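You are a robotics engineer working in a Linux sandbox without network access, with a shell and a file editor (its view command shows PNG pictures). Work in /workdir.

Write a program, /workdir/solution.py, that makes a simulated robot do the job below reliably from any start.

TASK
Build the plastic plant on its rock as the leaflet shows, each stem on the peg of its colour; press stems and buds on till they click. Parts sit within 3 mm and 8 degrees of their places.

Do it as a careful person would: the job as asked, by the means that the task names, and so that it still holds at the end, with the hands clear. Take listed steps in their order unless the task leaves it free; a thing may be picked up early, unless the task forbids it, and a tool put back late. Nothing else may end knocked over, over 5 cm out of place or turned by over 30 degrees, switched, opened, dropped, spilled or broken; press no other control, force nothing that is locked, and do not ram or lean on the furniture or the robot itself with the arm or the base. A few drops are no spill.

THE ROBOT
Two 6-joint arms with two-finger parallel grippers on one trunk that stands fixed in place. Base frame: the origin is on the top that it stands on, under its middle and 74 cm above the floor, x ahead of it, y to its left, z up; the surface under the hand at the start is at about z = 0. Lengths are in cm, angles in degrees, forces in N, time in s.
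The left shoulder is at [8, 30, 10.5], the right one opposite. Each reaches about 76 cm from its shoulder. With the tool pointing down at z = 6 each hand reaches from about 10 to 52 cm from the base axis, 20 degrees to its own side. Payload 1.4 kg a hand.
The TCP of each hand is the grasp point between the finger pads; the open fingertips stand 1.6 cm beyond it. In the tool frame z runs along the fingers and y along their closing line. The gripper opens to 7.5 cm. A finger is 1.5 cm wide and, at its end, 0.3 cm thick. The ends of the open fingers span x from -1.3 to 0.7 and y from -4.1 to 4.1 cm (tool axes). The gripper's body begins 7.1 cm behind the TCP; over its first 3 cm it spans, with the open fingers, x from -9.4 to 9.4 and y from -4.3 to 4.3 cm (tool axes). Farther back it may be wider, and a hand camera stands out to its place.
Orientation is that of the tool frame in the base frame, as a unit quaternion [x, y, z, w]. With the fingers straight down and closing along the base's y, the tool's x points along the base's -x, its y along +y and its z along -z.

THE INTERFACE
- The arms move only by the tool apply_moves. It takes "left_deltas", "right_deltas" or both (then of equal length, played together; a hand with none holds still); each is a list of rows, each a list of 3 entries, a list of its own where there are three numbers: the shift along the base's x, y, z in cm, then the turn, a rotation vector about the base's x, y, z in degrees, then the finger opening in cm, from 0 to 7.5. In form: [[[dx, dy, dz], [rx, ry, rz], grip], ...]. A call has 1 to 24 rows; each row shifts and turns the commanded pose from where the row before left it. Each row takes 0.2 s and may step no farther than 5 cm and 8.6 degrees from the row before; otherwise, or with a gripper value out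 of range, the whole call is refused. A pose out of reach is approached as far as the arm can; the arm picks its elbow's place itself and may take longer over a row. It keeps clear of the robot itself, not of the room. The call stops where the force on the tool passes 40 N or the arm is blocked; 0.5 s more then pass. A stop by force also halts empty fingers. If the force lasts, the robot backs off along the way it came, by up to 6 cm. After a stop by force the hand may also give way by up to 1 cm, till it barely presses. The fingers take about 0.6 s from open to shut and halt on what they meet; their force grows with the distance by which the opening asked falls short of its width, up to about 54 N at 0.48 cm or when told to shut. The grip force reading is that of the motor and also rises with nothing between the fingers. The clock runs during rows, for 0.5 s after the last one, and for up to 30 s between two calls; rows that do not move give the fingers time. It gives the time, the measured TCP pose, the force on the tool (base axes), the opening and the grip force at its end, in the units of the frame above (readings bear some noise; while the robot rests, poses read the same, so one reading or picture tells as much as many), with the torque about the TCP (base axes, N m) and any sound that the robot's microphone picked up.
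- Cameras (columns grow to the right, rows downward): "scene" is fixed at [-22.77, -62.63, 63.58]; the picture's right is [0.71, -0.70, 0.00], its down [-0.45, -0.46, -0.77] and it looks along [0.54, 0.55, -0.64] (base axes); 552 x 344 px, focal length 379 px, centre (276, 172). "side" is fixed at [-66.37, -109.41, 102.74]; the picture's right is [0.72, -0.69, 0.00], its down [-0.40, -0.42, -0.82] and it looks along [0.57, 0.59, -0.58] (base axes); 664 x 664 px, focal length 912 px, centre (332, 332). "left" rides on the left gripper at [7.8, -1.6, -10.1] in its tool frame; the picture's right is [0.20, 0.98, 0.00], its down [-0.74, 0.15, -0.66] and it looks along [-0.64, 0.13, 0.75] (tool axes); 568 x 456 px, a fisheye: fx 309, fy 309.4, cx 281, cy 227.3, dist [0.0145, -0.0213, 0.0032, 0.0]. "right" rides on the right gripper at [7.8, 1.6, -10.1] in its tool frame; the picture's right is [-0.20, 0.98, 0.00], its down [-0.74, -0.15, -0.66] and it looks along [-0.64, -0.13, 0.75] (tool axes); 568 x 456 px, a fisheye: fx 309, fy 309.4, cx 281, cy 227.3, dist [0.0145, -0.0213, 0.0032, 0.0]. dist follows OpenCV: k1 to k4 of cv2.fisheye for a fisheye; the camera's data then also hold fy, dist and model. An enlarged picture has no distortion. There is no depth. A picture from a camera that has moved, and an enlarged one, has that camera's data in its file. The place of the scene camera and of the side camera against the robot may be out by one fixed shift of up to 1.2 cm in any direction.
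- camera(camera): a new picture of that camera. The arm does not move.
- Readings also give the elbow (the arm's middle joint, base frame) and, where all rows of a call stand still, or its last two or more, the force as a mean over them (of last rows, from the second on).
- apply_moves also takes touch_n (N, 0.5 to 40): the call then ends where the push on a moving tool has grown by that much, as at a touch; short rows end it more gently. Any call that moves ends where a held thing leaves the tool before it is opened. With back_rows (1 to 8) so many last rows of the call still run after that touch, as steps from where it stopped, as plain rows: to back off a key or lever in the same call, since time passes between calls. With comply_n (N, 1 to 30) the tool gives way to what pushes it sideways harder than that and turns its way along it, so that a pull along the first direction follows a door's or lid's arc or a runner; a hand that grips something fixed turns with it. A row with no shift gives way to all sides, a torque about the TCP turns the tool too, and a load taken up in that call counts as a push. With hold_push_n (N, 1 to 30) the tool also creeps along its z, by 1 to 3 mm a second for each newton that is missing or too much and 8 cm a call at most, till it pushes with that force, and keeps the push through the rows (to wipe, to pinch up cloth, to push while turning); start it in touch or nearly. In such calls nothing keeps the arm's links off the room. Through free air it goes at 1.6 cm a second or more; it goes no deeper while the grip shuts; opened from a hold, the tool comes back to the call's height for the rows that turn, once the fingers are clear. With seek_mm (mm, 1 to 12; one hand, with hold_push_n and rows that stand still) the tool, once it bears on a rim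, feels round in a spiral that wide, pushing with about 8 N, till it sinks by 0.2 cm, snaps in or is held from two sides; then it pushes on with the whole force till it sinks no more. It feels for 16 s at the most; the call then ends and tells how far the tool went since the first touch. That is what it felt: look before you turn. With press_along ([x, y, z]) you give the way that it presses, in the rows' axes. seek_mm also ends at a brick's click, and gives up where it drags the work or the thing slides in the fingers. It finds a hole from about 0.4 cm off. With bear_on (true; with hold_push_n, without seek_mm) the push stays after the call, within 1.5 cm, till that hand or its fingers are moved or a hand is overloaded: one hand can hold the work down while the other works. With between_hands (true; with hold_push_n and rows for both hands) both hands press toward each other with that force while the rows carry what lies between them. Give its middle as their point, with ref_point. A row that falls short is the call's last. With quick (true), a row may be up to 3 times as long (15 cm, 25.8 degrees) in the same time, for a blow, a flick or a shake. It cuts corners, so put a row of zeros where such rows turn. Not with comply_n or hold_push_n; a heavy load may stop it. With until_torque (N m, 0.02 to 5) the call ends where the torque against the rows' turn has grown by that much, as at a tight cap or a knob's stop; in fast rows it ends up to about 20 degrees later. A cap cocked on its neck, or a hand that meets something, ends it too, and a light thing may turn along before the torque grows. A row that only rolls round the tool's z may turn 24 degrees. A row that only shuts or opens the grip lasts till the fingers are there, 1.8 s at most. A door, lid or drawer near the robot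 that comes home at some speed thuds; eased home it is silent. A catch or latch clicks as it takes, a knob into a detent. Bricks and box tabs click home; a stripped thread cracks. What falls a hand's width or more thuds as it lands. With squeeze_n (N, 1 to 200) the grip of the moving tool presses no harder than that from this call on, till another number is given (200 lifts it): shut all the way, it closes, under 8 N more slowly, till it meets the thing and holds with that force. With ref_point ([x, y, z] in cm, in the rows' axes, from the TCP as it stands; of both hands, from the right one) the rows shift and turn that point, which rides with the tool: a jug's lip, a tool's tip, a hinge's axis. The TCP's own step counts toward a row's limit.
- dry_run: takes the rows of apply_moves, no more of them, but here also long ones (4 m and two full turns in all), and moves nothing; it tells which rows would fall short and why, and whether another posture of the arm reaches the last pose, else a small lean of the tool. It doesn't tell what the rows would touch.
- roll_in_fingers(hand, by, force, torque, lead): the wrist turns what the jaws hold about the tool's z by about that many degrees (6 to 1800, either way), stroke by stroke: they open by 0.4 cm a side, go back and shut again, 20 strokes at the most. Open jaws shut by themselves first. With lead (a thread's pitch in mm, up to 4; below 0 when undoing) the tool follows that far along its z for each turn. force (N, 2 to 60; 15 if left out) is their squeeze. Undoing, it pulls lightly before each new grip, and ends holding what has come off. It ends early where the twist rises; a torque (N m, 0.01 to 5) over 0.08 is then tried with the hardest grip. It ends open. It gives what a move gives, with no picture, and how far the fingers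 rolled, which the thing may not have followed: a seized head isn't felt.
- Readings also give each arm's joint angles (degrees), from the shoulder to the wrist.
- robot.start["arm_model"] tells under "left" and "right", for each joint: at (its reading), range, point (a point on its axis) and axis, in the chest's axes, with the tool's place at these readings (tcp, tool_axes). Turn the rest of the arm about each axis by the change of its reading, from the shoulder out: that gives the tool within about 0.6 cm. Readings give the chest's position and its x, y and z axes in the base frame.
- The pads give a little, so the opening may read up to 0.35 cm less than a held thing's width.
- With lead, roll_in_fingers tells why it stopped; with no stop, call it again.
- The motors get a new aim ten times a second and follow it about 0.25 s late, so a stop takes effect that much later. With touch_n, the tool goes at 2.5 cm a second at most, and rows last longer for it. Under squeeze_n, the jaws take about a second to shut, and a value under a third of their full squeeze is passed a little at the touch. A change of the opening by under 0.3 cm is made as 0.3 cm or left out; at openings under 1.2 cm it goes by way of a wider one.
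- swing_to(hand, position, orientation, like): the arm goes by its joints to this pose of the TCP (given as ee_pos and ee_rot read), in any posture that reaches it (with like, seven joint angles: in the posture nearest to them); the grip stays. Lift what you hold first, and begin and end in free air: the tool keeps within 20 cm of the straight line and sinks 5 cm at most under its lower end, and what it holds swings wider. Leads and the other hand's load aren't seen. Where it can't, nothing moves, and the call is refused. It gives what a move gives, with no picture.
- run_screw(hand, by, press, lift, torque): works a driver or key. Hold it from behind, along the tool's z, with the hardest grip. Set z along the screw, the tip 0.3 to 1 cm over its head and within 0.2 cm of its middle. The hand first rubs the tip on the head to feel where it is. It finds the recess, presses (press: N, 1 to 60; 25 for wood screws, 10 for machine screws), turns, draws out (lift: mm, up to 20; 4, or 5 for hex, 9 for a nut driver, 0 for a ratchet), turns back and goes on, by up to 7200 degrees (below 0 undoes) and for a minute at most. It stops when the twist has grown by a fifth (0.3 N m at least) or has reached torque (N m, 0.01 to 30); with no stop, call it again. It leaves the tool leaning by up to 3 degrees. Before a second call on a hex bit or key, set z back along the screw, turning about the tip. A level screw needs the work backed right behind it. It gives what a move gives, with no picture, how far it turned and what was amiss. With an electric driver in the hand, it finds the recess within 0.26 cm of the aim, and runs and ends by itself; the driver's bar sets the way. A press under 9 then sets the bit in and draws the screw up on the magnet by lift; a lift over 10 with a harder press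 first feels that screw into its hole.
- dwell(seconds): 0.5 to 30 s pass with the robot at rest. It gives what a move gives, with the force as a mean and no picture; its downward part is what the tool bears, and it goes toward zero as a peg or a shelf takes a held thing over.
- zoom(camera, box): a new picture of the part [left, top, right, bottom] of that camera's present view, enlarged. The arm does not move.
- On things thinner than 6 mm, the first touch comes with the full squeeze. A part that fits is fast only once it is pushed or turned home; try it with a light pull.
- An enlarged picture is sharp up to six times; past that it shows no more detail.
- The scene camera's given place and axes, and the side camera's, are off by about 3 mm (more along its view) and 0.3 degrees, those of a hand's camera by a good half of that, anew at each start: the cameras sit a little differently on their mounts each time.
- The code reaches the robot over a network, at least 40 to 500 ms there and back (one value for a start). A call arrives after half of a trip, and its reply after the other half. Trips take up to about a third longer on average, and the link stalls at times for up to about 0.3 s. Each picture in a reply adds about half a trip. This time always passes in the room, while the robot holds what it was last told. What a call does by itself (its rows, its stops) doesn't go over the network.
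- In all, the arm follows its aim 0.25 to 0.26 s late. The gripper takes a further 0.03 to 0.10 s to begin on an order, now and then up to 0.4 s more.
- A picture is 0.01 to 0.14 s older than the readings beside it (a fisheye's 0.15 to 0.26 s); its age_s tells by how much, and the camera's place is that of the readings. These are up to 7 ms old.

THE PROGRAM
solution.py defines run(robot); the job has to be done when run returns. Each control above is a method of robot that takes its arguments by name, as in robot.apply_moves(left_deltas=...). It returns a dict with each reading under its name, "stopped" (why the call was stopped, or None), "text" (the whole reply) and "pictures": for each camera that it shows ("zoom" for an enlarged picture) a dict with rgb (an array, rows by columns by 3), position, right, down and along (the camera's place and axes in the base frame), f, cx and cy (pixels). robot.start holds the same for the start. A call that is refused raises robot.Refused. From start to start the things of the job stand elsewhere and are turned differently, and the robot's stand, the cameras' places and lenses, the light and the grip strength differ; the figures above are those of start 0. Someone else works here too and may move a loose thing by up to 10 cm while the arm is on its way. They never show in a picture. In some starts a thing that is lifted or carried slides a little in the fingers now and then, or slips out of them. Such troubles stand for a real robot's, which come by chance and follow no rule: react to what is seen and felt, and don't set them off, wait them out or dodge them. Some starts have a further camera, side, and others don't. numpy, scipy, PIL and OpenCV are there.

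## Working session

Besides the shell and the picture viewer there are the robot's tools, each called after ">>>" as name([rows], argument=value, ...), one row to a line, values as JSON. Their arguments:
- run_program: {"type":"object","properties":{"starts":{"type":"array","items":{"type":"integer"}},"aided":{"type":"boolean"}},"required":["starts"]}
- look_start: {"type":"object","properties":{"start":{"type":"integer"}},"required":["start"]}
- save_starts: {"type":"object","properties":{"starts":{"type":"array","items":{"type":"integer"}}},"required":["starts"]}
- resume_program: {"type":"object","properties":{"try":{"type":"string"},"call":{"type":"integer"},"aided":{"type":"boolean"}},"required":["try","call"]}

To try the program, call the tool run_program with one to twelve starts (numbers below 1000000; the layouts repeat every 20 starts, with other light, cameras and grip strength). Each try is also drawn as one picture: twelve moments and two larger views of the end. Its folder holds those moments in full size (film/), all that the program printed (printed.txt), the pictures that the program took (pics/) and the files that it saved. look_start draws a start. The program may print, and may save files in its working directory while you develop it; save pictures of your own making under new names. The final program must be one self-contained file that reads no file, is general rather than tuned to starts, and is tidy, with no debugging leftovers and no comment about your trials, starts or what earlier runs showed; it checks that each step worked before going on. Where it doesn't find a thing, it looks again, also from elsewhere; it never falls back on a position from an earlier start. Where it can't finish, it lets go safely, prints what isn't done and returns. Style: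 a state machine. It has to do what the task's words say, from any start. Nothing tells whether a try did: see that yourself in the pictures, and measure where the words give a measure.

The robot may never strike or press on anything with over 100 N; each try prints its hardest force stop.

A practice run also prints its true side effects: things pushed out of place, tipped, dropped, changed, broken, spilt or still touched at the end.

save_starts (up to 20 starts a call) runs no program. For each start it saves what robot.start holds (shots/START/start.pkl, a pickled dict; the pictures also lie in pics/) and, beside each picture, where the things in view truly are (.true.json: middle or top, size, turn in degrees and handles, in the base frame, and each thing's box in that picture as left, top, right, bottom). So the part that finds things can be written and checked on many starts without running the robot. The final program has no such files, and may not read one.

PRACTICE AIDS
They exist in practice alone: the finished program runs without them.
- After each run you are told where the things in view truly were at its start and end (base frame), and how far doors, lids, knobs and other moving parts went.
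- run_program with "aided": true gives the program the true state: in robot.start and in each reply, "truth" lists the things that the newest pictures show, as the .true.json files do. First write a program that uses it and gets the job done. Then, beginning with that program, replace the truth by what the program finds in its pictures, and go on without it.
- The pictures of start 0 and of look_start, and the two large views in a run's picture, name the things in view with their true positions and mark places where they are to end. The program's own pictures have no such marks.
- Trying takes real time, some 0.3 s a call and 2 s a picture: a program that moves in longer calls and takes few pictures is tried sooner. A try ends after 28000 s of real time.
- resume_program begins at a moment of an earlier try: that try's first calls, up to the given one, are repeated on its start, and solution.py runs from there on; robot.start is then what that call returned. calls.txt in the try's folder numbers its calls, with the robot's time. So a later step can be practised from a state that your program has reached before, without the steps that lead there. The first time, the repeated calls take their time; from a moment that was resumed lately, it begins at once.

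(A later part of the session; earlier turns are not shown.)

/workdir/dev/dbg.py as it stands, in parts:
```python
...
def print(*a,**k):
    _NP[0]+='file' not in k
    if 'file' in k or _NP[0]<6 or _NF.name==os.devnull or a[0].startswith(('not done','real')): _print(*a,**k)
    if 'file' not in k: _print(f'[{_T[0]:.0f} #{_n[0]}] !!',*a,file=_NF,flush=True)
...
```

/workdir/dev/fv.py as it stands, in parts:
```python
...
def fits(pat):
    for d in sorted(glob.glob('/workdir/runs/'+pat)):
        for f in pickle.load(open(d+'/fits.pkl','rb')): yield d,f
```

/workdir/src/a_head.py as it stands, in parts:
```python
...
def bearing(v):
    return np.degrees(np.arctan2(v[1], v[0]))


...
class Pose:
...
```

```bash
cd /workdir; ./b.sh src/f_job.py; cp -r src tmp/src037; cd dev; cat dl.py m3.py st.py fv.py ed.py; python3 dl.py 37 43 49 | cut -c1-1200
```

```text
# what happened after each drop: dl.py RUN [starts]
import sys,glob,re
for d in sorted(glob.glob(f'/workdir/runs/{int(sys.argv[1]):03d}_*'),key=lambda r:int(r.split('start')[1])):
    s=d.split('start')[1]
    if sys.argv[2:] and s not in sys.argv[2:]: continue
    out=[]; on=False; last=None; rep=0; step=''
    def add(x,n):
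        global last,rep
        if x==last: out.append('"'); return
        last=x; out.append(f' {x}#{n}')
    for l in open(d+'/log.txt'):
        m=re.match(r'\[(\d+) #(\d+)\] (.*)',l)
        if not m: continue
        t,n,x=m.groups(); w=x.split()
        if w[0]=='APPROACH': step=w[1][:2]+'<'+w[2][:2]
        if x.startswith('!! DROP'): on=True; out.append(f'\n  {step} '+re.sub(r'[. ]+',' ',x[8:])+f'#{n}:'); last=None; continue
        if x.startswith('!! ') and not on and not any(k in x for k in('no click','real time','not done')): on=True; out.append(f'\n  ({step})')
        if not on: continue
        if w[0]=='APPROACH': add('A'+w[3][0].upper()+re.sub(r'\s+',' ',re.sub(r'(\.\d)\d*',r'\1',x[x.index('['):x.index(']')+1]))+x.split('pitch ')[1].replace(' spot','*').strip(),n)
        elif w[0]=='!!' and 'injected' not in x and 'not done' not in x and 'real' not in x: add('<'+x[3:44]+'>',n)
        elif w[0] in('HOLD_OUT','TAKE_OVER','TWIST'): add(w[0],n)
        elif w[0]=='check': add('c'+w[1]+'/'+w[-1],n)
        elif w[0]=='CONFIRM': add('CONF',n); conf=True
        elif w[0]=='CHOOSE' and last=='CONF': on=False
    print(s,''.join(out))
import sys,glob,cv2,numpy as np,os
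# usage: m3.py cols size RUN:start:n,n,n-n ...   (r suffix on n = raw)
cols,S=int(sys.argv[1]),int(sys.argv[2]); ims=[]
for a in sys.argv[3:]:
    r,s,ns=a.split(':'); run=glob.glob(f'/workdir/runs/{int(r):03d}_start{s}')[0]
    for t in ns.split(','):
        raw=t.endswith('r'); b=t.rstrip('r').split('-')
        for n in range(int(b[0]),int(b[-1])+1):
            fs=[f for f in ([] if raw else [f'{run}/v/fit_{n:03d}.jpg'])+[f'{run}/v/raw_{n:03d}.png'] if os.path.exists(f)]
            if not fs: continue
            im=cv2.imread(fs[0]); k=S/max(im.shape[:2]); im=cv2.resize(im,None,fx=k,fy=k,interpolation=cv2.INTER_AREA)
            o=np.zeros((S,S,3),np.uint8); o[:im.shape[0],:im.shape[1]]=im[:S,:S]
            cv2.putText(o,f's{s} #{n}',(3,S-6),0,.5,(0,255,255),1); ims.append(o)
while len(ims)%cols: ims.append(ims[0]*0)
cv2.imwrite('/workdir/tmp/m.png',np.vstack([np.hstack(ims[i:i+cols]) for i in range(0,len(ims),cols)]))
import sys,pickle,numpy as np
sys.path.insert(0,'/workdir')
import solution as S
from solution import *
np.set_printoptions(precision=2,suppress=True,linewidth=200)
def states(run,s): return pickle.load(open(f'/workdir/runs/{run:03d}_start{s}/states.pkl','rb'))
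def state(run,s,name,n): return load_state([x for x in states(run,s) if x[1]==name and x[2]==n][-1][3])
def moves(run,s): return pickle.load(open(f'/workdir/runs/{run:03d}_start{s}/moves.pkl','rb'))
from st import *
import glob,cv2
S.View.__init__=S._vinit
def view(d,f):
    pic=dict(f['meta']); pic['rgb']=cv2.imread(f"{d}/v/raw_{f['n']:03d}.png")[...,::-1].copy()
    return View(pic,Pose(*f['cam']),f['meta'].get('cast',1.0))
def refit(v,f):
    shape=Shape(*f['pieces']) if f['pieces'] is not None else KINDS[f['colour']].shape
    return S._match(v,shape,f['colour'],[Pose(*g) for g in f['guesses']],f['reach'],f['spread'],Shape(*f['hidden']) if f['hidden'] else None)
def fits(pat):
    for d in sorted(glob.glob('/workdir/runs/'+pat)):
        for f in pickle.load(open(d+'/fits.pkl','rb')): yield d,f
def sub(path,*pairs):
    s=open('/workdir/'+path).read()
    for a,b in pairs:
        assert s.count(a)==1,(path,a,s.count(a))
        s=s.replace(a,b)
    open('/workdir/'+path,'w').write(s)
43 
  (wh<wh) <approach: the part is not where it was>#39 AR[ 52.3 -20.2 1.0]88#74 AR[ 52.8 -20.0 -0.0]80#75 <grasp: the fingers did not close on the p>#76 AR[ 45.7 -21.7 1.0]88#108 <choose: no hand can take the part>#109 AR[ 45.8 -21.8 1.0]88#138 <choose: no hand can take the part>#139 AR[ 45.7 -21.8 1.0]88#170 <choose: no hand can take the part>#171 AR[ 45.8 -21.7 1.0]88#202 <choose: no hand can take the part>#203 AR[ 46.5 -29.6 0.4]22#203
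  bl<bl black [34 11 4 ]#210: c0.97/0#225 CONF#225
  bl<gr green [33 10 16 ]#237: AL[27.1 19.1 0.4]22#259 c0.93/-1#272 CONF#272
  (br<gr) <grasp: the part is not seen in the finger>#285 HOLD_OUT#286 TAKE_OVER#287 c0.57/0#299 CONF#299
  bl<te teal [33 9 15 ]#304: c0.85/-2#332 CONF#332
  br<pi pink [33 2 17 ]#419: AR[ 16.7 -11.4 1.1]78#421 c0.95/0#434 CONF#434 <no click>#434 AL[32.9 2.5 14.5]22#434 c0.89/0#435 c0.92/0#437 CONF#437
49 
  wh<wh white [33 -5 4 ]#49: <recover: the part is not seen in the fing>#50"""""""" AR[ 46.1 -31.2 0.4]22#58 c0.97/0#69 CONF#69
  bl<gr green [34 17 7 ]#83: AL[35.4 18.4 0.4 ]22#105 c0.93/-0#114 CONF#114
  (br<te) <grasp: the left arm fell short of its aim>#157 AL[26.0 27.1 0.4]22#174
  br<te teal [30 20 11 ]#177: AL[29.9 21.4 0.4]22#190 c0.82/-0#203 CONF#203
  br<te teal [33 2 17 ]#208: c0.63/-9#233 CONF#233 <spun 9>#233 AL[33.1 1.5 9.1]22#233 c0.65/0#234 TWIST#235 c0.64/-15#236 CONF#236 <spun 15>#236 AL[33.1 1.5 9.1]22#236 c0.62/-0#237 TWIST#238 c0.67/-8#239 CONF#239 <spun 8>#239 AL[33.1 1.5 9.1]22#239 c0.64/0#240 TWIST#241 c0.67/-7#242 CONF#242 <spun 7>#242 AL[33.1 1.5 9.1]22#242 c0.65/0#243 TWIST#244 c0.67/-1#245 CONF#245
  (bl<re) <approach: the left arm fell short of its >#245 AL[ 27.2 -15.3 0.4 ]22#253 <approach: the left arm fell short of its >#253 AL[ 27.1 -15.2 0.4 ]22#261 <approach: the left arm fell short of its >#261 AL[ 27.1 -15.2 0.4 ]22#269 <approach: the left arm fell short of its >#269 AL[ 27.1 -15.3 0.4 ]22#277 <approach: the left arm fell short of its >#277 AL[ 27.2 -15.2 0.4 ]22#285 <approach: the left arm fell short of its >#285 AL[ 27.1 -15.3 0.4 ]22#293 <approach: the left arm fell short of its >#293 AL[ 27.1 -15.3 0.4 ]22#301 <approach: the left arm fell short of its >#301 AL[ 27.1 -15.2 0.4 ]22#309 <approach: the left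 arm fell short of its >#309 AL[ 27.1 -15.2 0.4 ]22#317 <approach: the left arm fell short of its >#317 AR[ 33.8 -23.0 0.4 ]22#317
  br<re red [ 37 -13 13 ]#320: AR[ 27.0 -15.3 0.4 ]22#325 c0.97/1#334 CONF#334
  br<ye yellow [33 2 16 ]#339: AR[ 33.8 -31.1 0.4 ]22#343 <carry: the brown stem's tip is not in sig>#346""""""""
```

```bash
cd /workdir/dev; sed -n 1,60p ../runs/037_start43/log.txt | cut -c1-220; python3 m3.py 4 400 37:43:39,74,75,76,108,109,138,203
```

```text
[0 #0] SURVEY
[87 #38] CHOOSE
[87 #38] call 70
[87 #38] APPROACH white white right [ 46.57 -21.91   0.45] pitch 22 
[94 #39] !! approach: the part is not where it was
[94 #39] RECOVER
[94 #39] SURVEY
[177 #74] CHOOSE
[177 #74] call 133
[177 #74] APPROACH white white right [ 52.38 -20.23   1.09] pitch 88 
[193 #75] CHOOSE
[193 #75] call 138
[193 #75] APPROACH white white right [ 52.84 -20.03  -0.04] pitch 80 
[198 #76] GRASP
[222 #76] !! grasp: the fingers did not close on the part
[222 #76] RECOVER
[226 #76] SURVEY
[304 #108] CHOOSE
[304 #108] call 210
[304 #108] APPROACH white white right [ 45.77 -21.76   1.09] pitch 88 
[314 #109] CHOOSE
[314 #109] call 215
[314 #109] !! choose: no hand can take the part
[314 #109] RECOVER
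[314 #109] SURVEY
[389 #138] CHOOSE
[389 #138] call 269
[389 #138] APPROACH white white right [ 45.87 -21.81   1.09] pitch 88 
[399 #138] astray right [-0.09  1.51 -0.82 -0.19 -0.03 -0.02]
[401 #139] CHOOSE
[401 #139] call 275
[401 #139] !! choose: no hand can take the part
[401 #139] RECOVER
[401 #139] SURVEY
[472 #170] CHOOSE
[472 #170] call 331
[472 #170] APPROACH white white right [ 45.78 -21.82   1.09] pitch 88 
[482 #171] CHOOSE
[482 #171] call 336
[482 #171] !! choose: no hand can take the part
[482 #171] RECOVER
[482 #171] SURVEY
[558 #202] CHOOSE
[558 #202] call 392
[558 #202] APPROACH white white right [ 45.8  -21.71   1.09] pitch 88 
[568 #202] astray right [ 0.    0.88 -1.27  0.32 -0.07 -0.  ]
[568 #203] CHOOSE
[568 #203] call 397
[568 #203] !! choose: no hand can take the part
[568 #203] RECOVER
[568 #203] CHOOSE
[568 #203] call 397
[568 #203] APPROACH black black right [ 46.57 -29.66   0.42] pitch 22 
[577 #204] GRASP
[591 #205] load 1.00 [-0.1  -0.08  0.1 ] turn 1 0.32
[591 #205] CARRY
[615 #206] ALIGN
[615 #208] align 0 [ 0.46 -0.09 -1.7 ] [ 1.9 -0.7 -0. ] miss 0.61 gap 1.70
[619 #210] align 1 [ 0.24 -0.09 -0.98] [ 1.2 -0.  -0. ] miss 0.33 gap 0.98
[622 #210] !! DROP black [34. 11.  4.]
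```

View /workdir/tmp/m.png

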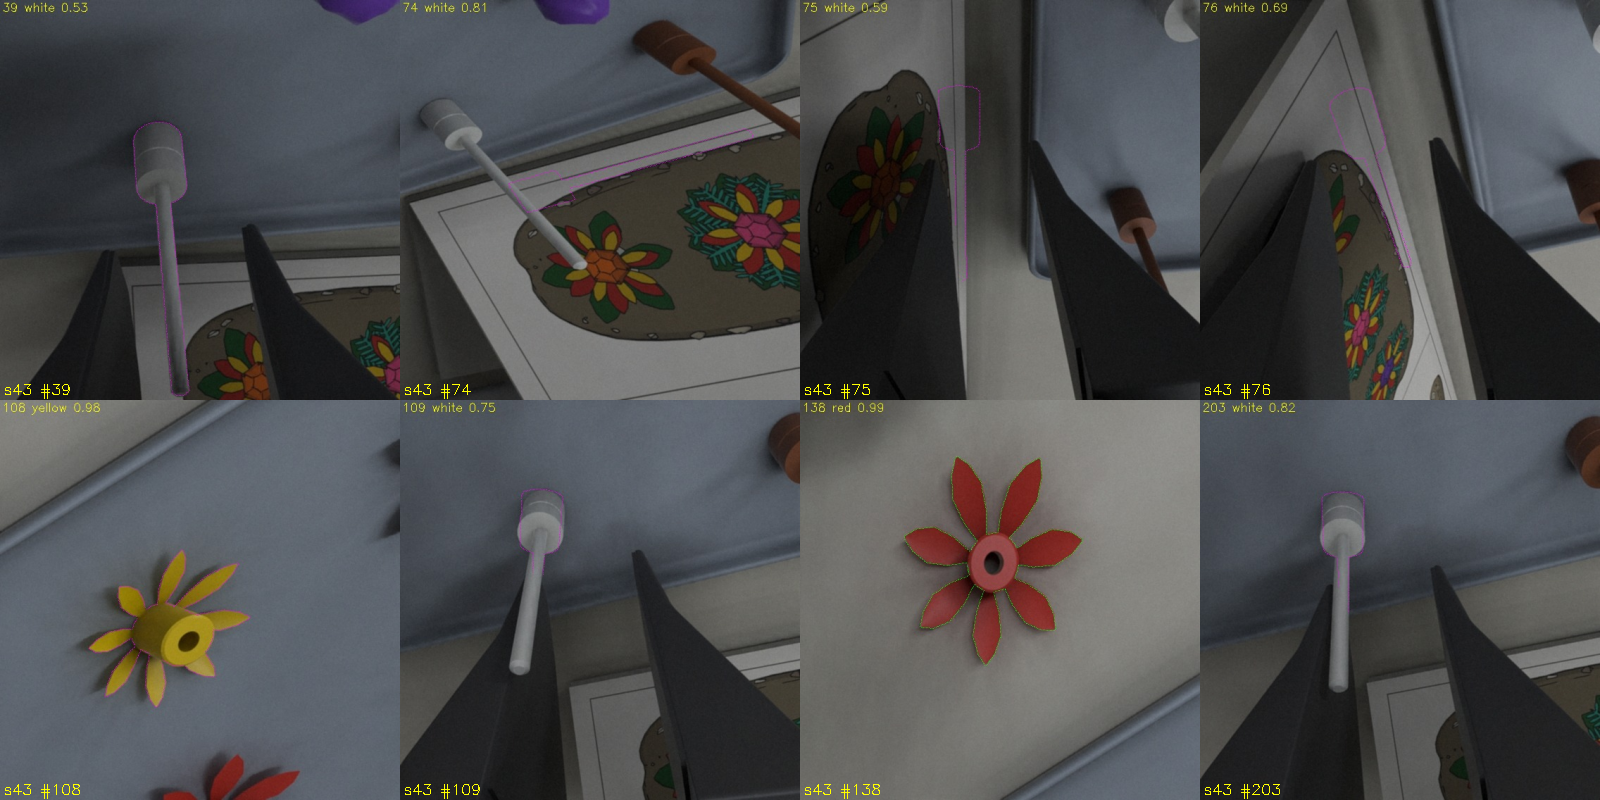

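```bash
cd /workdir/dev; grep -n -B6 -A4 "fell short" ../runs/037_start49/log.txt | cut -c1-420 | head -70; grep -c "fell short" ../runs/03*/log.txt
```

```text
175-[844 #156] CONFIRM
176-[844 #156] CHOOSE
177-[844 #156] call 515
178-[844 #156] APPROACH brown teal left [26.64 34.31  0.41] pitch 22 
179-[852 #157] GRASP
180-[856 #157]    >> None ["left hand out of reach, approached as far as the arm can: row 1 (row 1: the arm would meet the robot's body; short by 0.8 cm and 2.0 degrees)"]
181:[856 #157] !! grasp: the left arm fell short of its aim
182-[856 #157] RECOVER
183-[856 #157] SURVEY
184-[937 #174] CHOOSE
185-[937 #174] call 575
--
265-[1429 #245] CONFIRM
266-[1429 #245] CHOOSE
267-[1429 #245] call 857
268-[1429 #245] APPROACH black red left [ 27.06 -15.29   0.4 ] pitch 22 
269-[1436 #245]    >> None ['left hand out of reach, approached as far as the arm can: row 22 (row 22: the arm would meet the other arm; short by 1.4 cm and 0.0 degrees)']
270-[1436 #245] astray left [-1.1  -3.05  1.82  2.22 -0.96 -1.5 ]
271:[1436 #245] !! approach: the left arm fell short of its aim
272-[1436 #245] RECOVER
273-[1436 #245] SURVEY
274-[1454 #253] CHOOSE
275-[1454 #253] call 875
276-[1454 #253] APPROACH black red left [ 27.24 -15.33   0.4 ] pitch 22 
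277-[1469 #253]    >> None ['left hand out of reach, approached as far as the arm can: row 9 (row 9: the arm would meet the other arm; short by 0.3 cm and 0.0 degrees)']
278-[1469 #253] astray left [ 0.07 -3.22  3.12  0.41 -0.3  -1.06]
279:[1469 #253] !! approach: the left arm fell short of its aim
280-[1469 #253] RECOVER
281-[1469 #253] SURVEY
282-[1487 #261] CHOOSE
283-[1487 #261] call 896
284-[1487 #261] APPROACH black red left [ 27.11 -15.22   0.4 ] pitch 22 
285-[1503 #261]    >> None ['left hand out of reach, approached as far as the arm can: row 11 (row 11: the arm would meet the other arm; short by 1.4 cm and 1.0 degrees)']
286-[1503 #261] astray left [ 0.12 -1.68  1.47  0.92  0.01 -0.43]
287:[1503 #261] !! approach: the left arm fell short of its aim
288-[1503 #261] RECOVER
289-[1503 #261] SURVEY
290-[1521 #269] CHOOSE
291-[1521 #269] call 917
292-[1521 #269] APPROACH black red left [ 27.17 -15.26   0.4 ] pitch 22 
293-[1537 #269]    >> None ['left hand out of reach, approached as far as the arm can: row 11 (row 11: the arm would meet the other arm; short by 1.7 cm and 1.0 degrees)']
294-[1537 #269] astray left [ 0.01 -2.78  2.46  0.36 -0.36 -1.02]
295:[1537 #269] !! approach: the left arm fell short of its aim
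296-[1537 #269] RECOVER
297-[1537 #269] SURVEY
298-[1555 #277] CHOOSE
299-[1555 #277] call 938
300-[1555 #277] APPROACH black red left [ 27.13 -15.3    0.4 ] pitch 22 
301-[1571 #277]    >> None ['left hand out of reach, approached as far as the arm can: row 11 (row 11: the arm would meet the other arm; short by 1.7 cm and 1.0 degrees)']
302-[1571 #277] astray left [-0.07 -2.89  2.36  0.57 -0.58 -1.23]
303:[1571 #277] !! approach: the left arm fell short of its aim
304-[1571 #277] RECOVER
305-[1571 #277] SURVEY
306-[1589 #285] CHOOSE
307-[1589 #285] call 959
308-[1589 #285] APPROACH black red left [ 27.2  -15.23   0.4 ] pitch 22 
309-[1604 #285]    >> None ['left hand out of reach, approached as far as the arm can: row 10 (row 10: the arm would meet the other arm; short by 1.7 cm and 1.0 degrees)']
310-[1604 #285] astray left [-0.02 -3.07  2.6   0.1  -0.46 -1.02]
311:[1604 #285] !! approach: the left arm fell short of its aim
312-[1604 #285] RECOVER
313-[1604 #285] SURVEY
314-[1622 #293] CHOOSE
315-[1622 #293] call 980
316-[1622 #293] APPROACH black red left [ 27.14 -15.3    0.4 ] pitch 22 
317-[1638 #293]    >> None ['left hand out of reach, approached as far as the arm can: row 11 (row 11: the arm would meet the other arm; short by 1.8 cm and 1.0 degrees)']
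318-[1638 #293] astray left [ 0.01 -3.03  2.75  0.44 -0.58 -0.88]
319:[1638 #293] !! approach: the left arm fell short of its aim
320-[1638 #293] RECOVER
321-[1638 #293] SURVEY
322-[1656 #301] CHOOSE
../runs/030_start1/log.txt:0
../runs/031_start34/log.txt:0
../runs/031_start36/log.txt:0
../runs/031_start37/log.txt:1
../runs/031_start38/log.txt:0
../runs/031_start39/log.txt:0
../runs/031_start42/log.txt:0
../runs/031_start45/log.txt:0
../runs/031_start48/log.txt:0
../runs/032_start48/log.txt:0
../runs/033_start38/log.txt:0
../runs/034_start48/log.txt:0
../runs/035_start48/log.txt:0
../runs/036_start48/log.txt:0
../runs/037_start40/log.txt:0
../runs/037_start43/log.txt:0
../runs/037_start46/log.txt:0
../runs/037_start47/log.txt:0
../runs/037_start49/log.txt:11
../runs/037_start55/log.txt:0
```

```bash
cd /workdir/dev; python3 dl.py 37 40 46 47 55 | cut -c1-1000
```

```text
40 
  br<br brown [34 -7 3 ]#74: c0.75/0#82 CONF#82
  (wh<gr) <spun 4>#93 AR[ 33.0 -14.5 3.7]22#93 c0.95/-0#94 TWIST#95 c0.95/-4#96 CONF#96
  br<gr green [33 -7 17 ]#121: c0.50/-9#155 CONF#155 <spun 9>#155 AR[33.0 -7.5 5.5]58#155 c0.70/-1#156 <grasp: the part is not seen in the finger>#157 c0.66/-10#158 CONF#158 <spun 10>#158 AR[33.0 -7.5 5.5]58#158 c0.71/-0#159 <grasp: the part is not seen in the finger>#160 c0.66/-10#161 CONF#161 <spun 10>#161 AR[33.0 -7.5 5.5]58#161 c0.71/-1#162 <grasp: the part is not seen in the finger>#163 c0.68/-10#164 CONF#164 <spun 10>#164 AR[33.0 -7.5 5.5]58#164 c0.71/-1#165 <grasp: the part is not seen in the finger>#166 c0.70/-11#167 CONF#167 <spun 11>#167 AL[35.9 17.0 0.4 ]22#167 c0.83/-4#176 CONF#176
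  bl<re red [33 -1 15 ]#227: c0.98/-9#256 CONF#256 <spun 9>#256 AL[33.0 -0.5 9.1]22#256 c0.98/0#257 TWIST#258 c0.98/1#259 CONF#259
  br<re red [ 34 -13 18 ]#262: AR[ 34.8 -19.3 2.2]-20#278 <grasp: the fingers did not close on the p>#279 AR[ 35.1 -19.0 2.2]-0#300 <grasp: the fingers did not close on the p>#301 <choose: no hand can take the part>#316"""""" AR[ 34.4 -40.5 0.4]22#424 c0.98/1#435 CONF#435
  bl<ye yellow [33 -1 16 ]#438: AR[14.1 -8.8 0.4]22#445 c0.98/0#454 CONF#454
46 
  bl<bl black [34 29 4 ]#50: AR[ 30.6 -50.3 2.2]-85#81 <approach: the part is not where it was>#82 AR[ 33.4 -50.4 2.3]-85#111 <approach: the part is not where it was>#112 AR[ 33.6 -50.7 1.9]-85#142 <approach: the part is not where it was>#143 AR[ 34.8 -52.9 2.4]-85#175 <approach: the part is not where it was>#176 AR[ 32.1 -51.4 1.1 ]-85#204 <approach: the part is not where it was>#205 AR[ 33.8 -51.1 1.5 ]-85#234 <approach: the part is not where it was>#235 c0.26/0#286 c0.36/0#287 <choose: no black stem is in sight>#287 c0.27/0#339 c0.35/0#340 <choose: no black stem is in sight>#340 AR[ 34.8 -52.8 2.4]-85#373 <approach: the part is not where it was>#374 AL[46.2 5.1 0.4 ]22#374 c0.72/0#385 CONF#385
  br<te teal [33 22 17 ]#423: AL[27.5 46.2 0.4 ]22#434 c0.69/-0#445 CONF#445
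  wh<re red [35 19 19 ]#456: AL[27.5 5.4 0.4 ]22#464 c0.93/-1#477 CONF#477
  br<re red [34 22 16 ]#484: c0.98/-0#507 CONF#507
  wh<ye yellow [27 30 20 ]#509: AL[34.5 5.3 0.4 ]22#516 c0.98/-1#527 CONF#527
  (br<ye) <carry: the brown stem's tip is not in sig>#530"
  br<ye yellow [27 30 19 ]#532: AL[34.6 33.5 2.2]-20#539 HOLD_OUT#541 TAKE_OVER#542 <cannot go on as held>#545 AL[34.7 5.5 0.6]22#545 <carry: the brown stem's tip is not in sig>#548""""" AL[ 40.2 -12.3 0.4]30#558 c0.89/0#571 CONF#571
47 
  bl<bl black [ 42 -25 8 ]#55: AR[ 39.2 -33.3 1.4]65#91 AR[ 39.2 -33.7 0.9]65#92 HOLD_OUT#94 TAKE_OVER#95 <carry: the black stem's tip is not in sig>#99 c0.98/0#111 CONF#111
  br<gr green [39 3 14 ]#160: AL[42.8 5.5 0.4 ]22#183 c0.49/1#194 CONF#194
  bl<te teal [45 22 12 ]#210: AL[43.9 21.8 0.4 ]22#231 c0.61/-1#244 CONF#244
  wh<re red [ 33 -10 13 ]#275: AR[ 26.6 -19.4 0.4 ]22#292 c0.96/2#307 CONF#307
  (bl<re) <choose: no hand can take the part>#316 AR[ 32.9 -15.8 0.8]38#333 c0.96/-1#342 CONF#342
  bl<pu purple [ 41 -11 13 ]#385: <choose: no hand can take the part>#389"""""""" AR[ 41.4 -30.0 1.0]50#421 c0.83/0#434 CONF#434 <no click>#434 AR[32.8 -2.9 14.5]22#434 c0.81/0#435 c0.88/0#437 CONF#437
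55 
  wh<wh white [33 0 4 ]#45: <choose: no hand can take the part>#78"" AL[21.6 37.9 1.2]88#175 <grasp: the fingers did not close on the p>#176 <choose: no hand can take the part>#206 AL[49.1 16.7 2.1]80#235 <grasp: the fingers did not close on the p>#236 AL[49.4 16.5 2.0]80#266 <grasp: the fingers did not close on the p>#267 AL[50.0 14.7 1.6]80#297 AL[50.0 15.6 2.0]-85#298 AL[51.9 16.9 3.1]78#299 <choose: no hand can take the part>#300 AR[ 46.4 -25.3 0.4 ]30#300 c0.99/0#313 CONF#313
  br<gr green [32 7 16 ]#338: AL[26.7 24.0 0.4]22#355 c0.70/-1#370 CONF#370
  bl<te teal [32 14 14 ]#395: c0.68/4#422 CONF#422 <spun -4>#422 AL[32.5 14.2 7.3]22#422 c0.68/0#423 TWIST#424 c0.68/-1#425 CONF#425
  (br<te) <spun 7>#434 AL[32.7 7.2 7.3]58#434 c0.61/-1#435 <grasp: the part is not seen in the finger>#436 c0.80/1#437 CONF#437
  bl<ye yellow [27 30 19 ]#470: AL[ 26.9 -17.7 0.4 ]22#476 c0.97/1#489 CONF#489
  (br<ye) <cannot go on as held>#495 AL[17.7 9. 0. ]22#495 <carry: the brown stem's tip is not in sig>#498"""""""" AR[ 39.2 -17.7 1.1]65*#514 AR[ 33.0 -16.4 1.3]78#516 AR[ 32.8 -16.8 1.2 ]68#517 c1.00/0#528 CONF#528 <no click>#528 AL[32.5 14.2 12.7]22#528 c0.87/0#529 c0.89/0#531 CONF#531
```

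```bash
cd /workdir/dev; grep -n -A45 "#208\] !! DROP" ../runs/037_start49/log.txt | cut -c1-200; python3 m3.py 4 400 37:49:233-244
```

```text
220:[1138 #208] !! DROP teal [33.  2. 17.]
221-[1141 #208] !! align: injected slip
222-[1141 #208] RECOVER
223-[1145 #208] SURVEY
224-[1331 #233] check 0.63 [-0.22  0.15  0.24] spin -9
225-[1331 #233] CONFIRM
226-[1331 #233] !! spun 9
227-[1331 #233] APPROACH brown teal left [33.17  1.55  9.14] pitch 22 
228-[1335 #234] check 0.65 [-0.32  0.23 -0.07] spin 0
229-[1335 #234] GRASP
230-[1343 #235] load 0.62 [-0.   -0.01 -0.07] turn 15 1.14
231-[1343 #235] TWIST
232-[1349 #235] twist 8.838528618970606 [ 0.5  0.1 -0.6]
233-[1349 #235] RELEASE
234-[1356 #236] check 0.64 [-0.1   0.2   0.16] spin -15
235-[1356 #236] CONFIRM
236-[1356 #236] !! spun 15
237-[1356 #236] APPROACH brown teal left [33.17  1.55  9.14] pitch 22 
238-[1360 #237] check 0.62 [-0.26  0.25 -0.09] spin -0
239-[1360 #237] GRASP
240-[1368 #238] load 0.63 [-0.06  0.02 -0.04] turn 8 1.14
241-[1368 #238] TWIST
242-[1374 #238] twist 14.855152278336774 [-0.1 -0.6  0.1]
243-[1374 #238] RELEASE
244-[1381 #239] check 0.67 [-0.15  0.24  0.19] spin -8
245-[1381 #239] CONFIRM
246-[1381 #239] !! spun 8
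247-[1381 #239] APPROACH brown teal left [33.17  1.55  9.14] pitch 22 
248-[1385 #240] check 0.64 [-0.3   0.26 -0.09] spin 0
249-[1385 #240] GRASP
250-[1393 #241] load 0.59 [ 0.03  0.02 -0.07] turn 7 1.19
251-[1393 #241] TWIST
252-[1398 #241] twist 7.689940228712878 [-0.4  0.2  0. ]
253-[1398 #241] RELEASE
254-[1405 #242] check 0.67 [-0.07  0.16  0.14] spin -7
255-[1405 #242] CONFIRM
256-[1405 #242] !! spun 7
257-[1405 #242] APPROACH brown teal left [33.17  1.55  9.14] pitch 22 
258-[1409 #243] check 0.65 [-0.18  0.25 -0.07] spin 0
259-[1409 #243] GRASP
260-[1417 #244] load 0.62 [-0.1   0.08 -0.08] turn 1 1.21
261-[1417 #244] TWIST
262-[1422 #244] twist 6.291203463003782 [-0.6 -0.1  0.1]
263-[1422 #244] RELEASE
264-[1429 #245] check 0.67 [-0.07  0.19  0.13] spin -1
265-[1429 #245] CONFIRM
```

View /workdir/tmp/m.png

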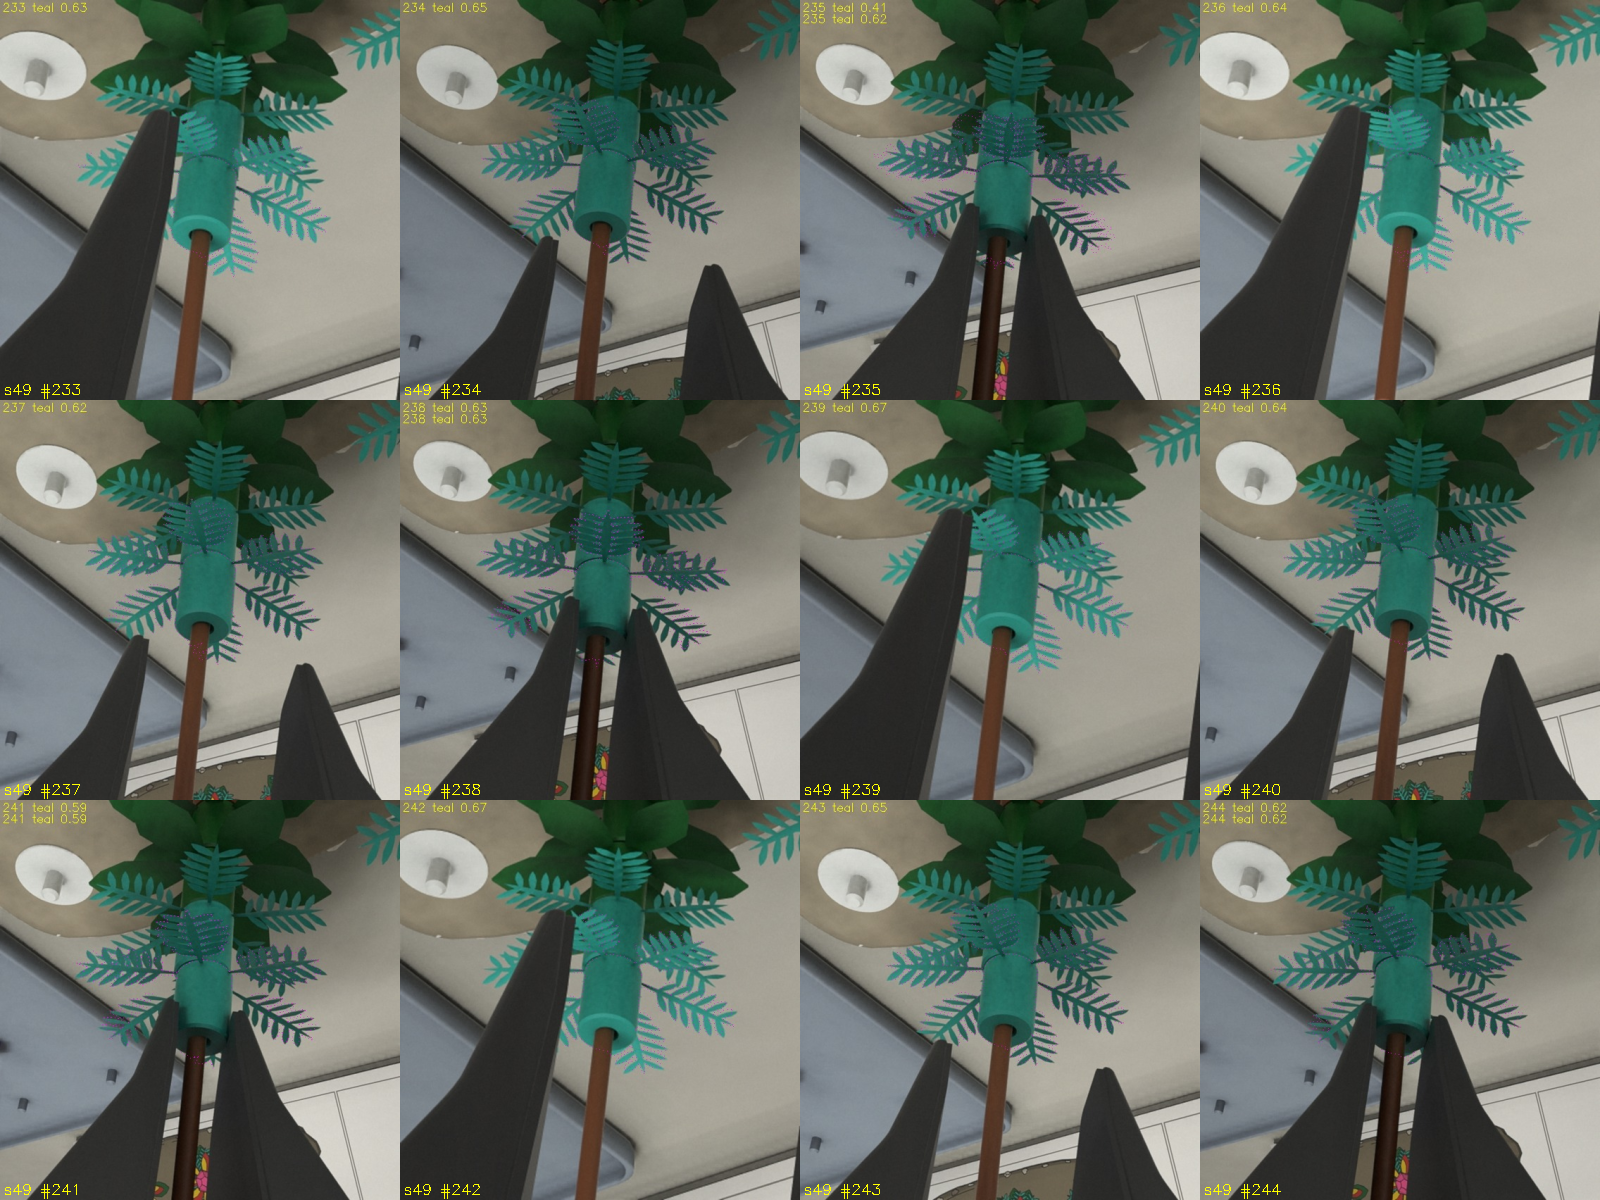

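```bash
cd /workdir/dev; python3 m3.py 4 400 37:40:278,279,300,301 37:46:81,82,111,112 37:55:175,176,235,236
```

```text
(no output)
```

View /workdir/tmp/m.png

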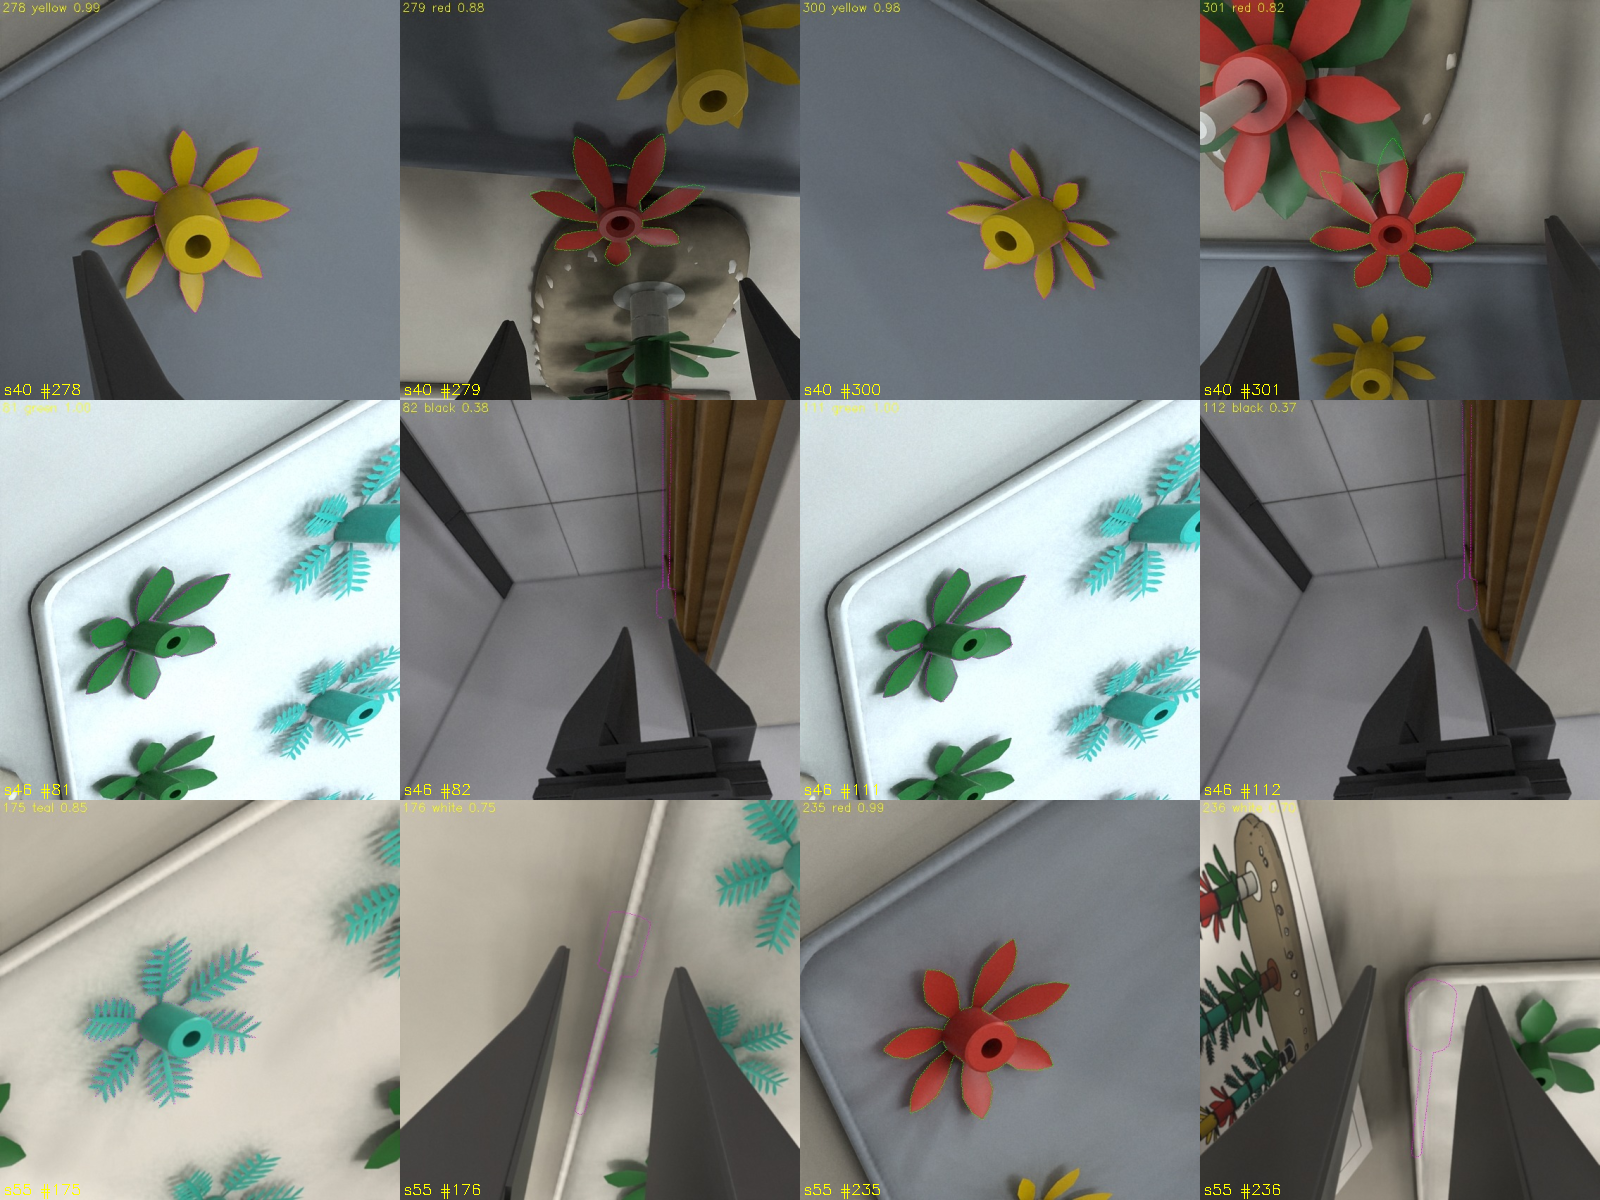

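```bash
cd /workdir/dev; cat > q1.py <<'E'
from fv import *
for s,lo,hi,col in((46,50,112,'black'),(55,45,176,'white'),(47,55,92,'black'),(43,39,75,'white')):
    print(s)
    for d,f in fits(f'037_start{s}'):
        if lo<f['n']<=hi and f['colour']==col and f['pieces'] is not None and len(f['pieces'])==2 and len(f['pieces'][1])==48 and f['pieces'][0][:,2].max()>1:
            p=Pose(*f['pose']); print('  ',f['n'],'%.2f'%f['q'],p.p,'tilt %.0f'%p.tilt,'yaw %.0f'%bearing(p.axis),'cam',f['cam'][0])
E
python3 q1.py
```

```text
46
   71 0.23 [37.55 33.62  0.6 ] tilt 100 yaw 8 cam [19.34 28.41 28.68]
   72 0.34 [56.43 32.82  0.55] tilt 101 yaw 6 cam [19.34 28.41 28.68]
   74 0.68 [ 23.25 -52.74  -0.09] tilt 97 yaw -3 cam [ 19.2  -28.37  28.79]
   75 0.81 [ 31.38 -51.71   0.66] tilt 98 yaw -174 cam [ 19.2  -28.37  28.79]
   82 0.38 [ 31.05 -48.85   2.12] tilt 103 yaw 177 cam [ 19.53 -49.79  14.59]
   104 0.66 [ 23.94 -52.7   -0.09] tilt 99 yaw -4 cam [ 19.2  -28.28  28.84]
   105 0.86 [ 34.4  -51.88   0.62] tilt 99 yaw -175 cam [ 19.2  -28.28  28.84]
   112 0.37 [ 33.39 -48.77   2.19] tilt 97 yaw 178 cam [ 22.37 -49.72  14.66]
55
   53 0.81 [42.65 -5.35  1.98] tilt 96 yaw 153 cam [14.21 19.65 28.78]
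   86 0.82 [43.78 -6.29  1.1 ] tilt 100 yaw 154 cam [14.19 19.51 28.86]
   115 0.82 [42.86 -5.34  2.03] tilt 97 yaw 154 cam [14.17 19.5  28.76]
   167 0.77 [21.92 30.58  0.61] tilt 78 yaw 94 cam [15.23 31.57 23.78]
   168 0.72 [21.75 33.95  1.08] tilt 78 yaw 94 cam [15.23 31.57 23.78]
   169 0.81 [21.89 38.16  0.31] tilt 93 yaw -88 cam [15.23 31.57 23.78]
   176 0.75 [21.91 37.18  0.49] tilt 82 yaw -91 cam [19.75 43.55 16.75]
47
   67 0.98 [ 39.17 -33.34   1.59] tilt 94 yaw 48 cam [ 14.05 -19.33  28.74]
   92 0.98 [ 39.21 -33.78   0.93] tilt 96 yaw 61 cam [ 31.1  -39.88  12.7 ]
43
   55 0.69 [ 51.64 -18.68   2.14] tilt 85 yaw 91 cam [ 14.27 -19.76  28.77]
   56 0.74 [51.19 -9.4   2.87] tilt 88 yaw -94 cam [ 14.27 -19.76  28.77]
   74 0.81 [ 52.28 -20.26   1.15] tilt 83 yaw 100 cam [ 15.13 -31.7   23.83]
   75 0.59 [ 52.84 -20.03  -0.04] tilt 79 yaw 87 cam [ 52.39 -28.14  14.6 ]
```

```bash
cd /workdir/dev; python3 m3.py 4 400 37:46:51r,70r,71,72 37:55:46r,53,54r,66r 37:47:56r,67,92,95
```

```text
(no output)
```

View /workdir/tmp/m.png

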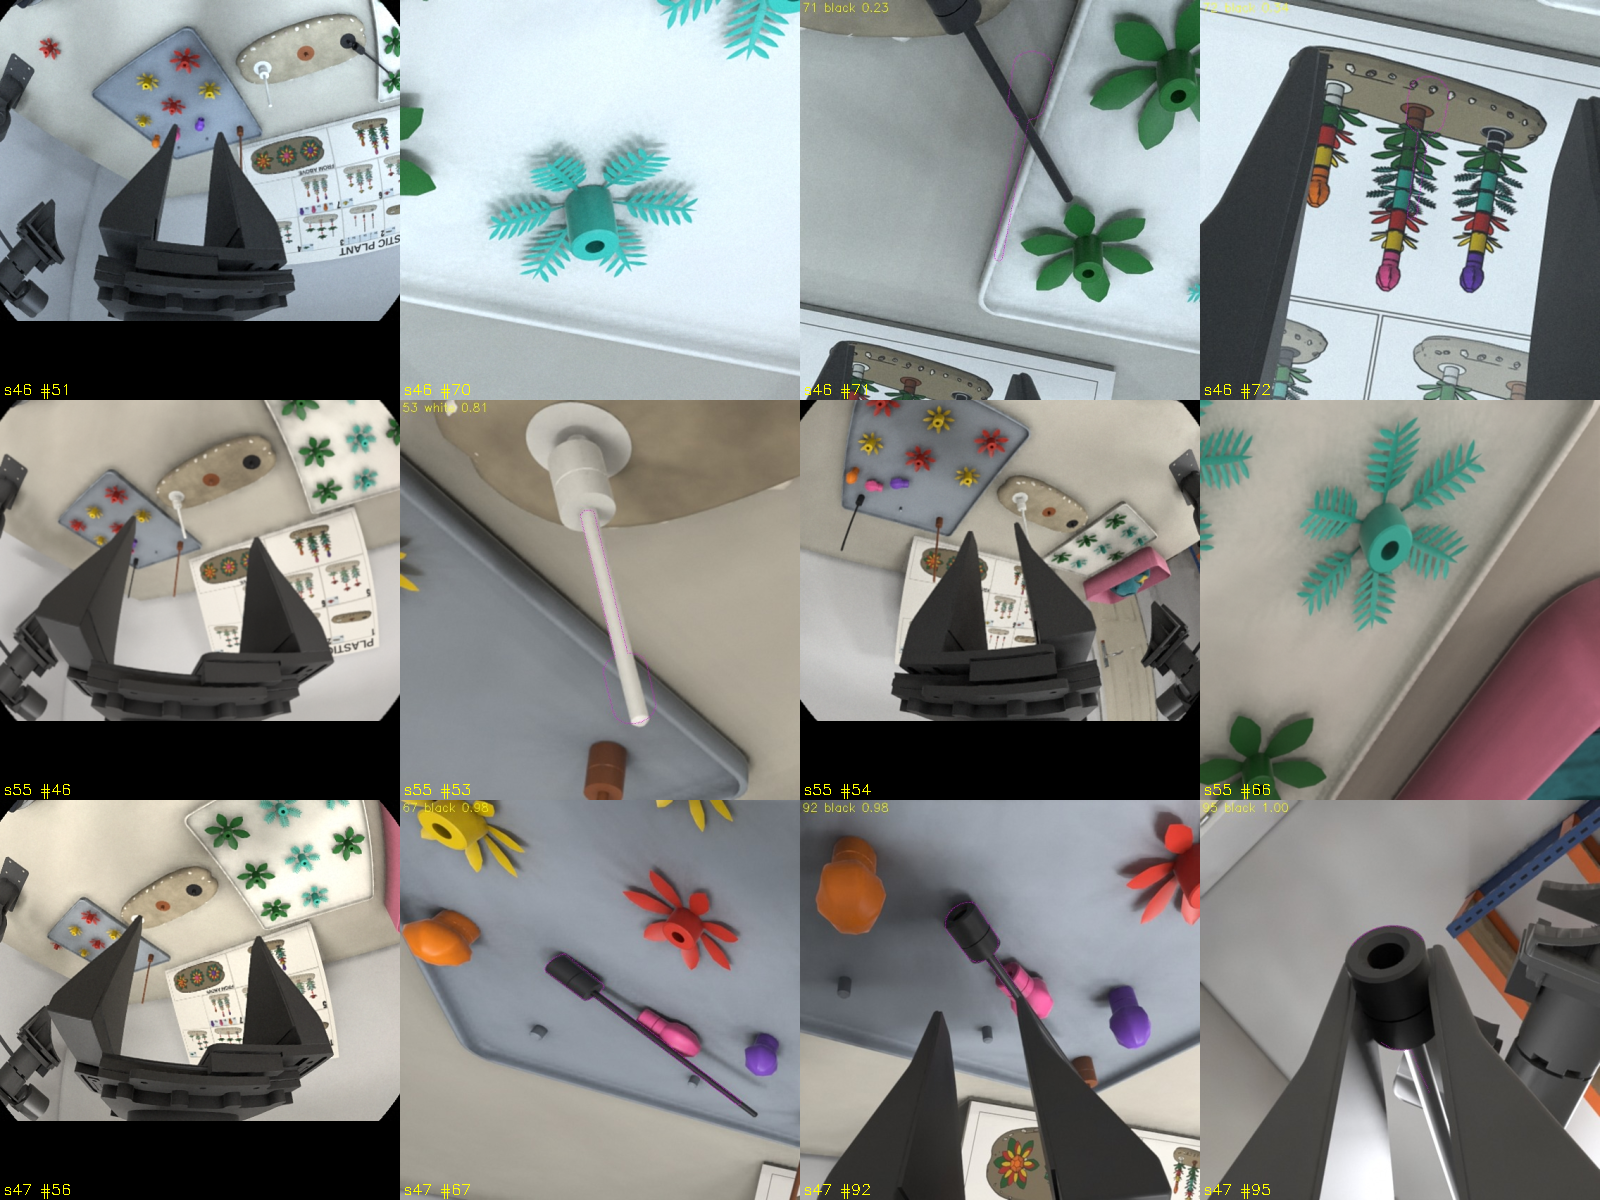

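```bash
cd /workdir/dev; python3 m3.py 4 400 37:46:49,50,286,287,339,340 37:49:49,50,51 37:43:284,285,286; cat ../runs/037_start46/printed.txt | tail -5; grep -A12 "#49\] !! DROP" ../runs/037_start49/log.txt | cut -c1-200;  grep -B6 -A8 "#285\] !!" ../runs/037_start43/log.txt | cut -c1-200
```

```text
approach: the part is not where it was
approach: the part is not where it was
not done at the black peg: black stem, green ring, teal ring, teal ring, red ring, yellow ring, purple bud
not done at the brown peg: yellow ring, pink bud
real time 3118 cpu 314
[166 #49] !! DROP white [33. -5.  4.]
[168 #49] !! align: injected slip
[168 #49] RECOVER
[182 #50] load 0.46 [ 0.27 -0.44  0.21] turn 2 0.31
[182 #50] !! recover: the part is not seen in the fingers
[182 #50] RECOVER
[188 #51] load 0.40 [-0.29  1.07  0.87] turn 5 0.31
[188 #51] !! recover: the part is not seen in the fingers
[188 #51] RECOVER
[193 #52] load 0.42 [-0.17  1.08  0.82] turn 5 0.31
[193 #52] !! recover: the part is not seen in the fingers
[193 #52] RECOVER
[199 #53] load 0.43 [-0.47  1.08  1.  ] turn 5 0.31
[1108 #283] CONFIRM
[1108 #283] CHOOSE
[1108 #283] call 698
[1108 #283] APPROACH brown green left [26.89  8.79  2.29] pitch -30 
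[1119 #284] GRASP
[1130 #285] load 0.54 [ 0.06 -0.18  0.  ] turn 1 4.74
[1130 #285] !! grasp: the part is not seen in the fingers
[1130 #285] RECOVER
[1143 #286] load 0.58 [ 0.08 -0.2  -0.03] turn 1 4.72
[1143 #286] HOLD_OUT
[1155 #287] load 0.73 [0.34 0.02 0.2 ] turn 3 4.72
[1155 #287] TAKE_OVER
[1166 #287] astray right [-0.05 -0.51  1.11 -1.3   0.77  0.77]
[1166 #288] offer 0.93 [-0.69 -0.03  0.03] tilt 92 2.0220632732055672 [17.7  25.73 72.71 58.65 18.17 71.82]
[1175 #289] taker 1.22 [-1.41  0.43 -0.6 ] 4.71 [-0.35  0.2   0.15] [-0.25 -0.17 -0.07]
```

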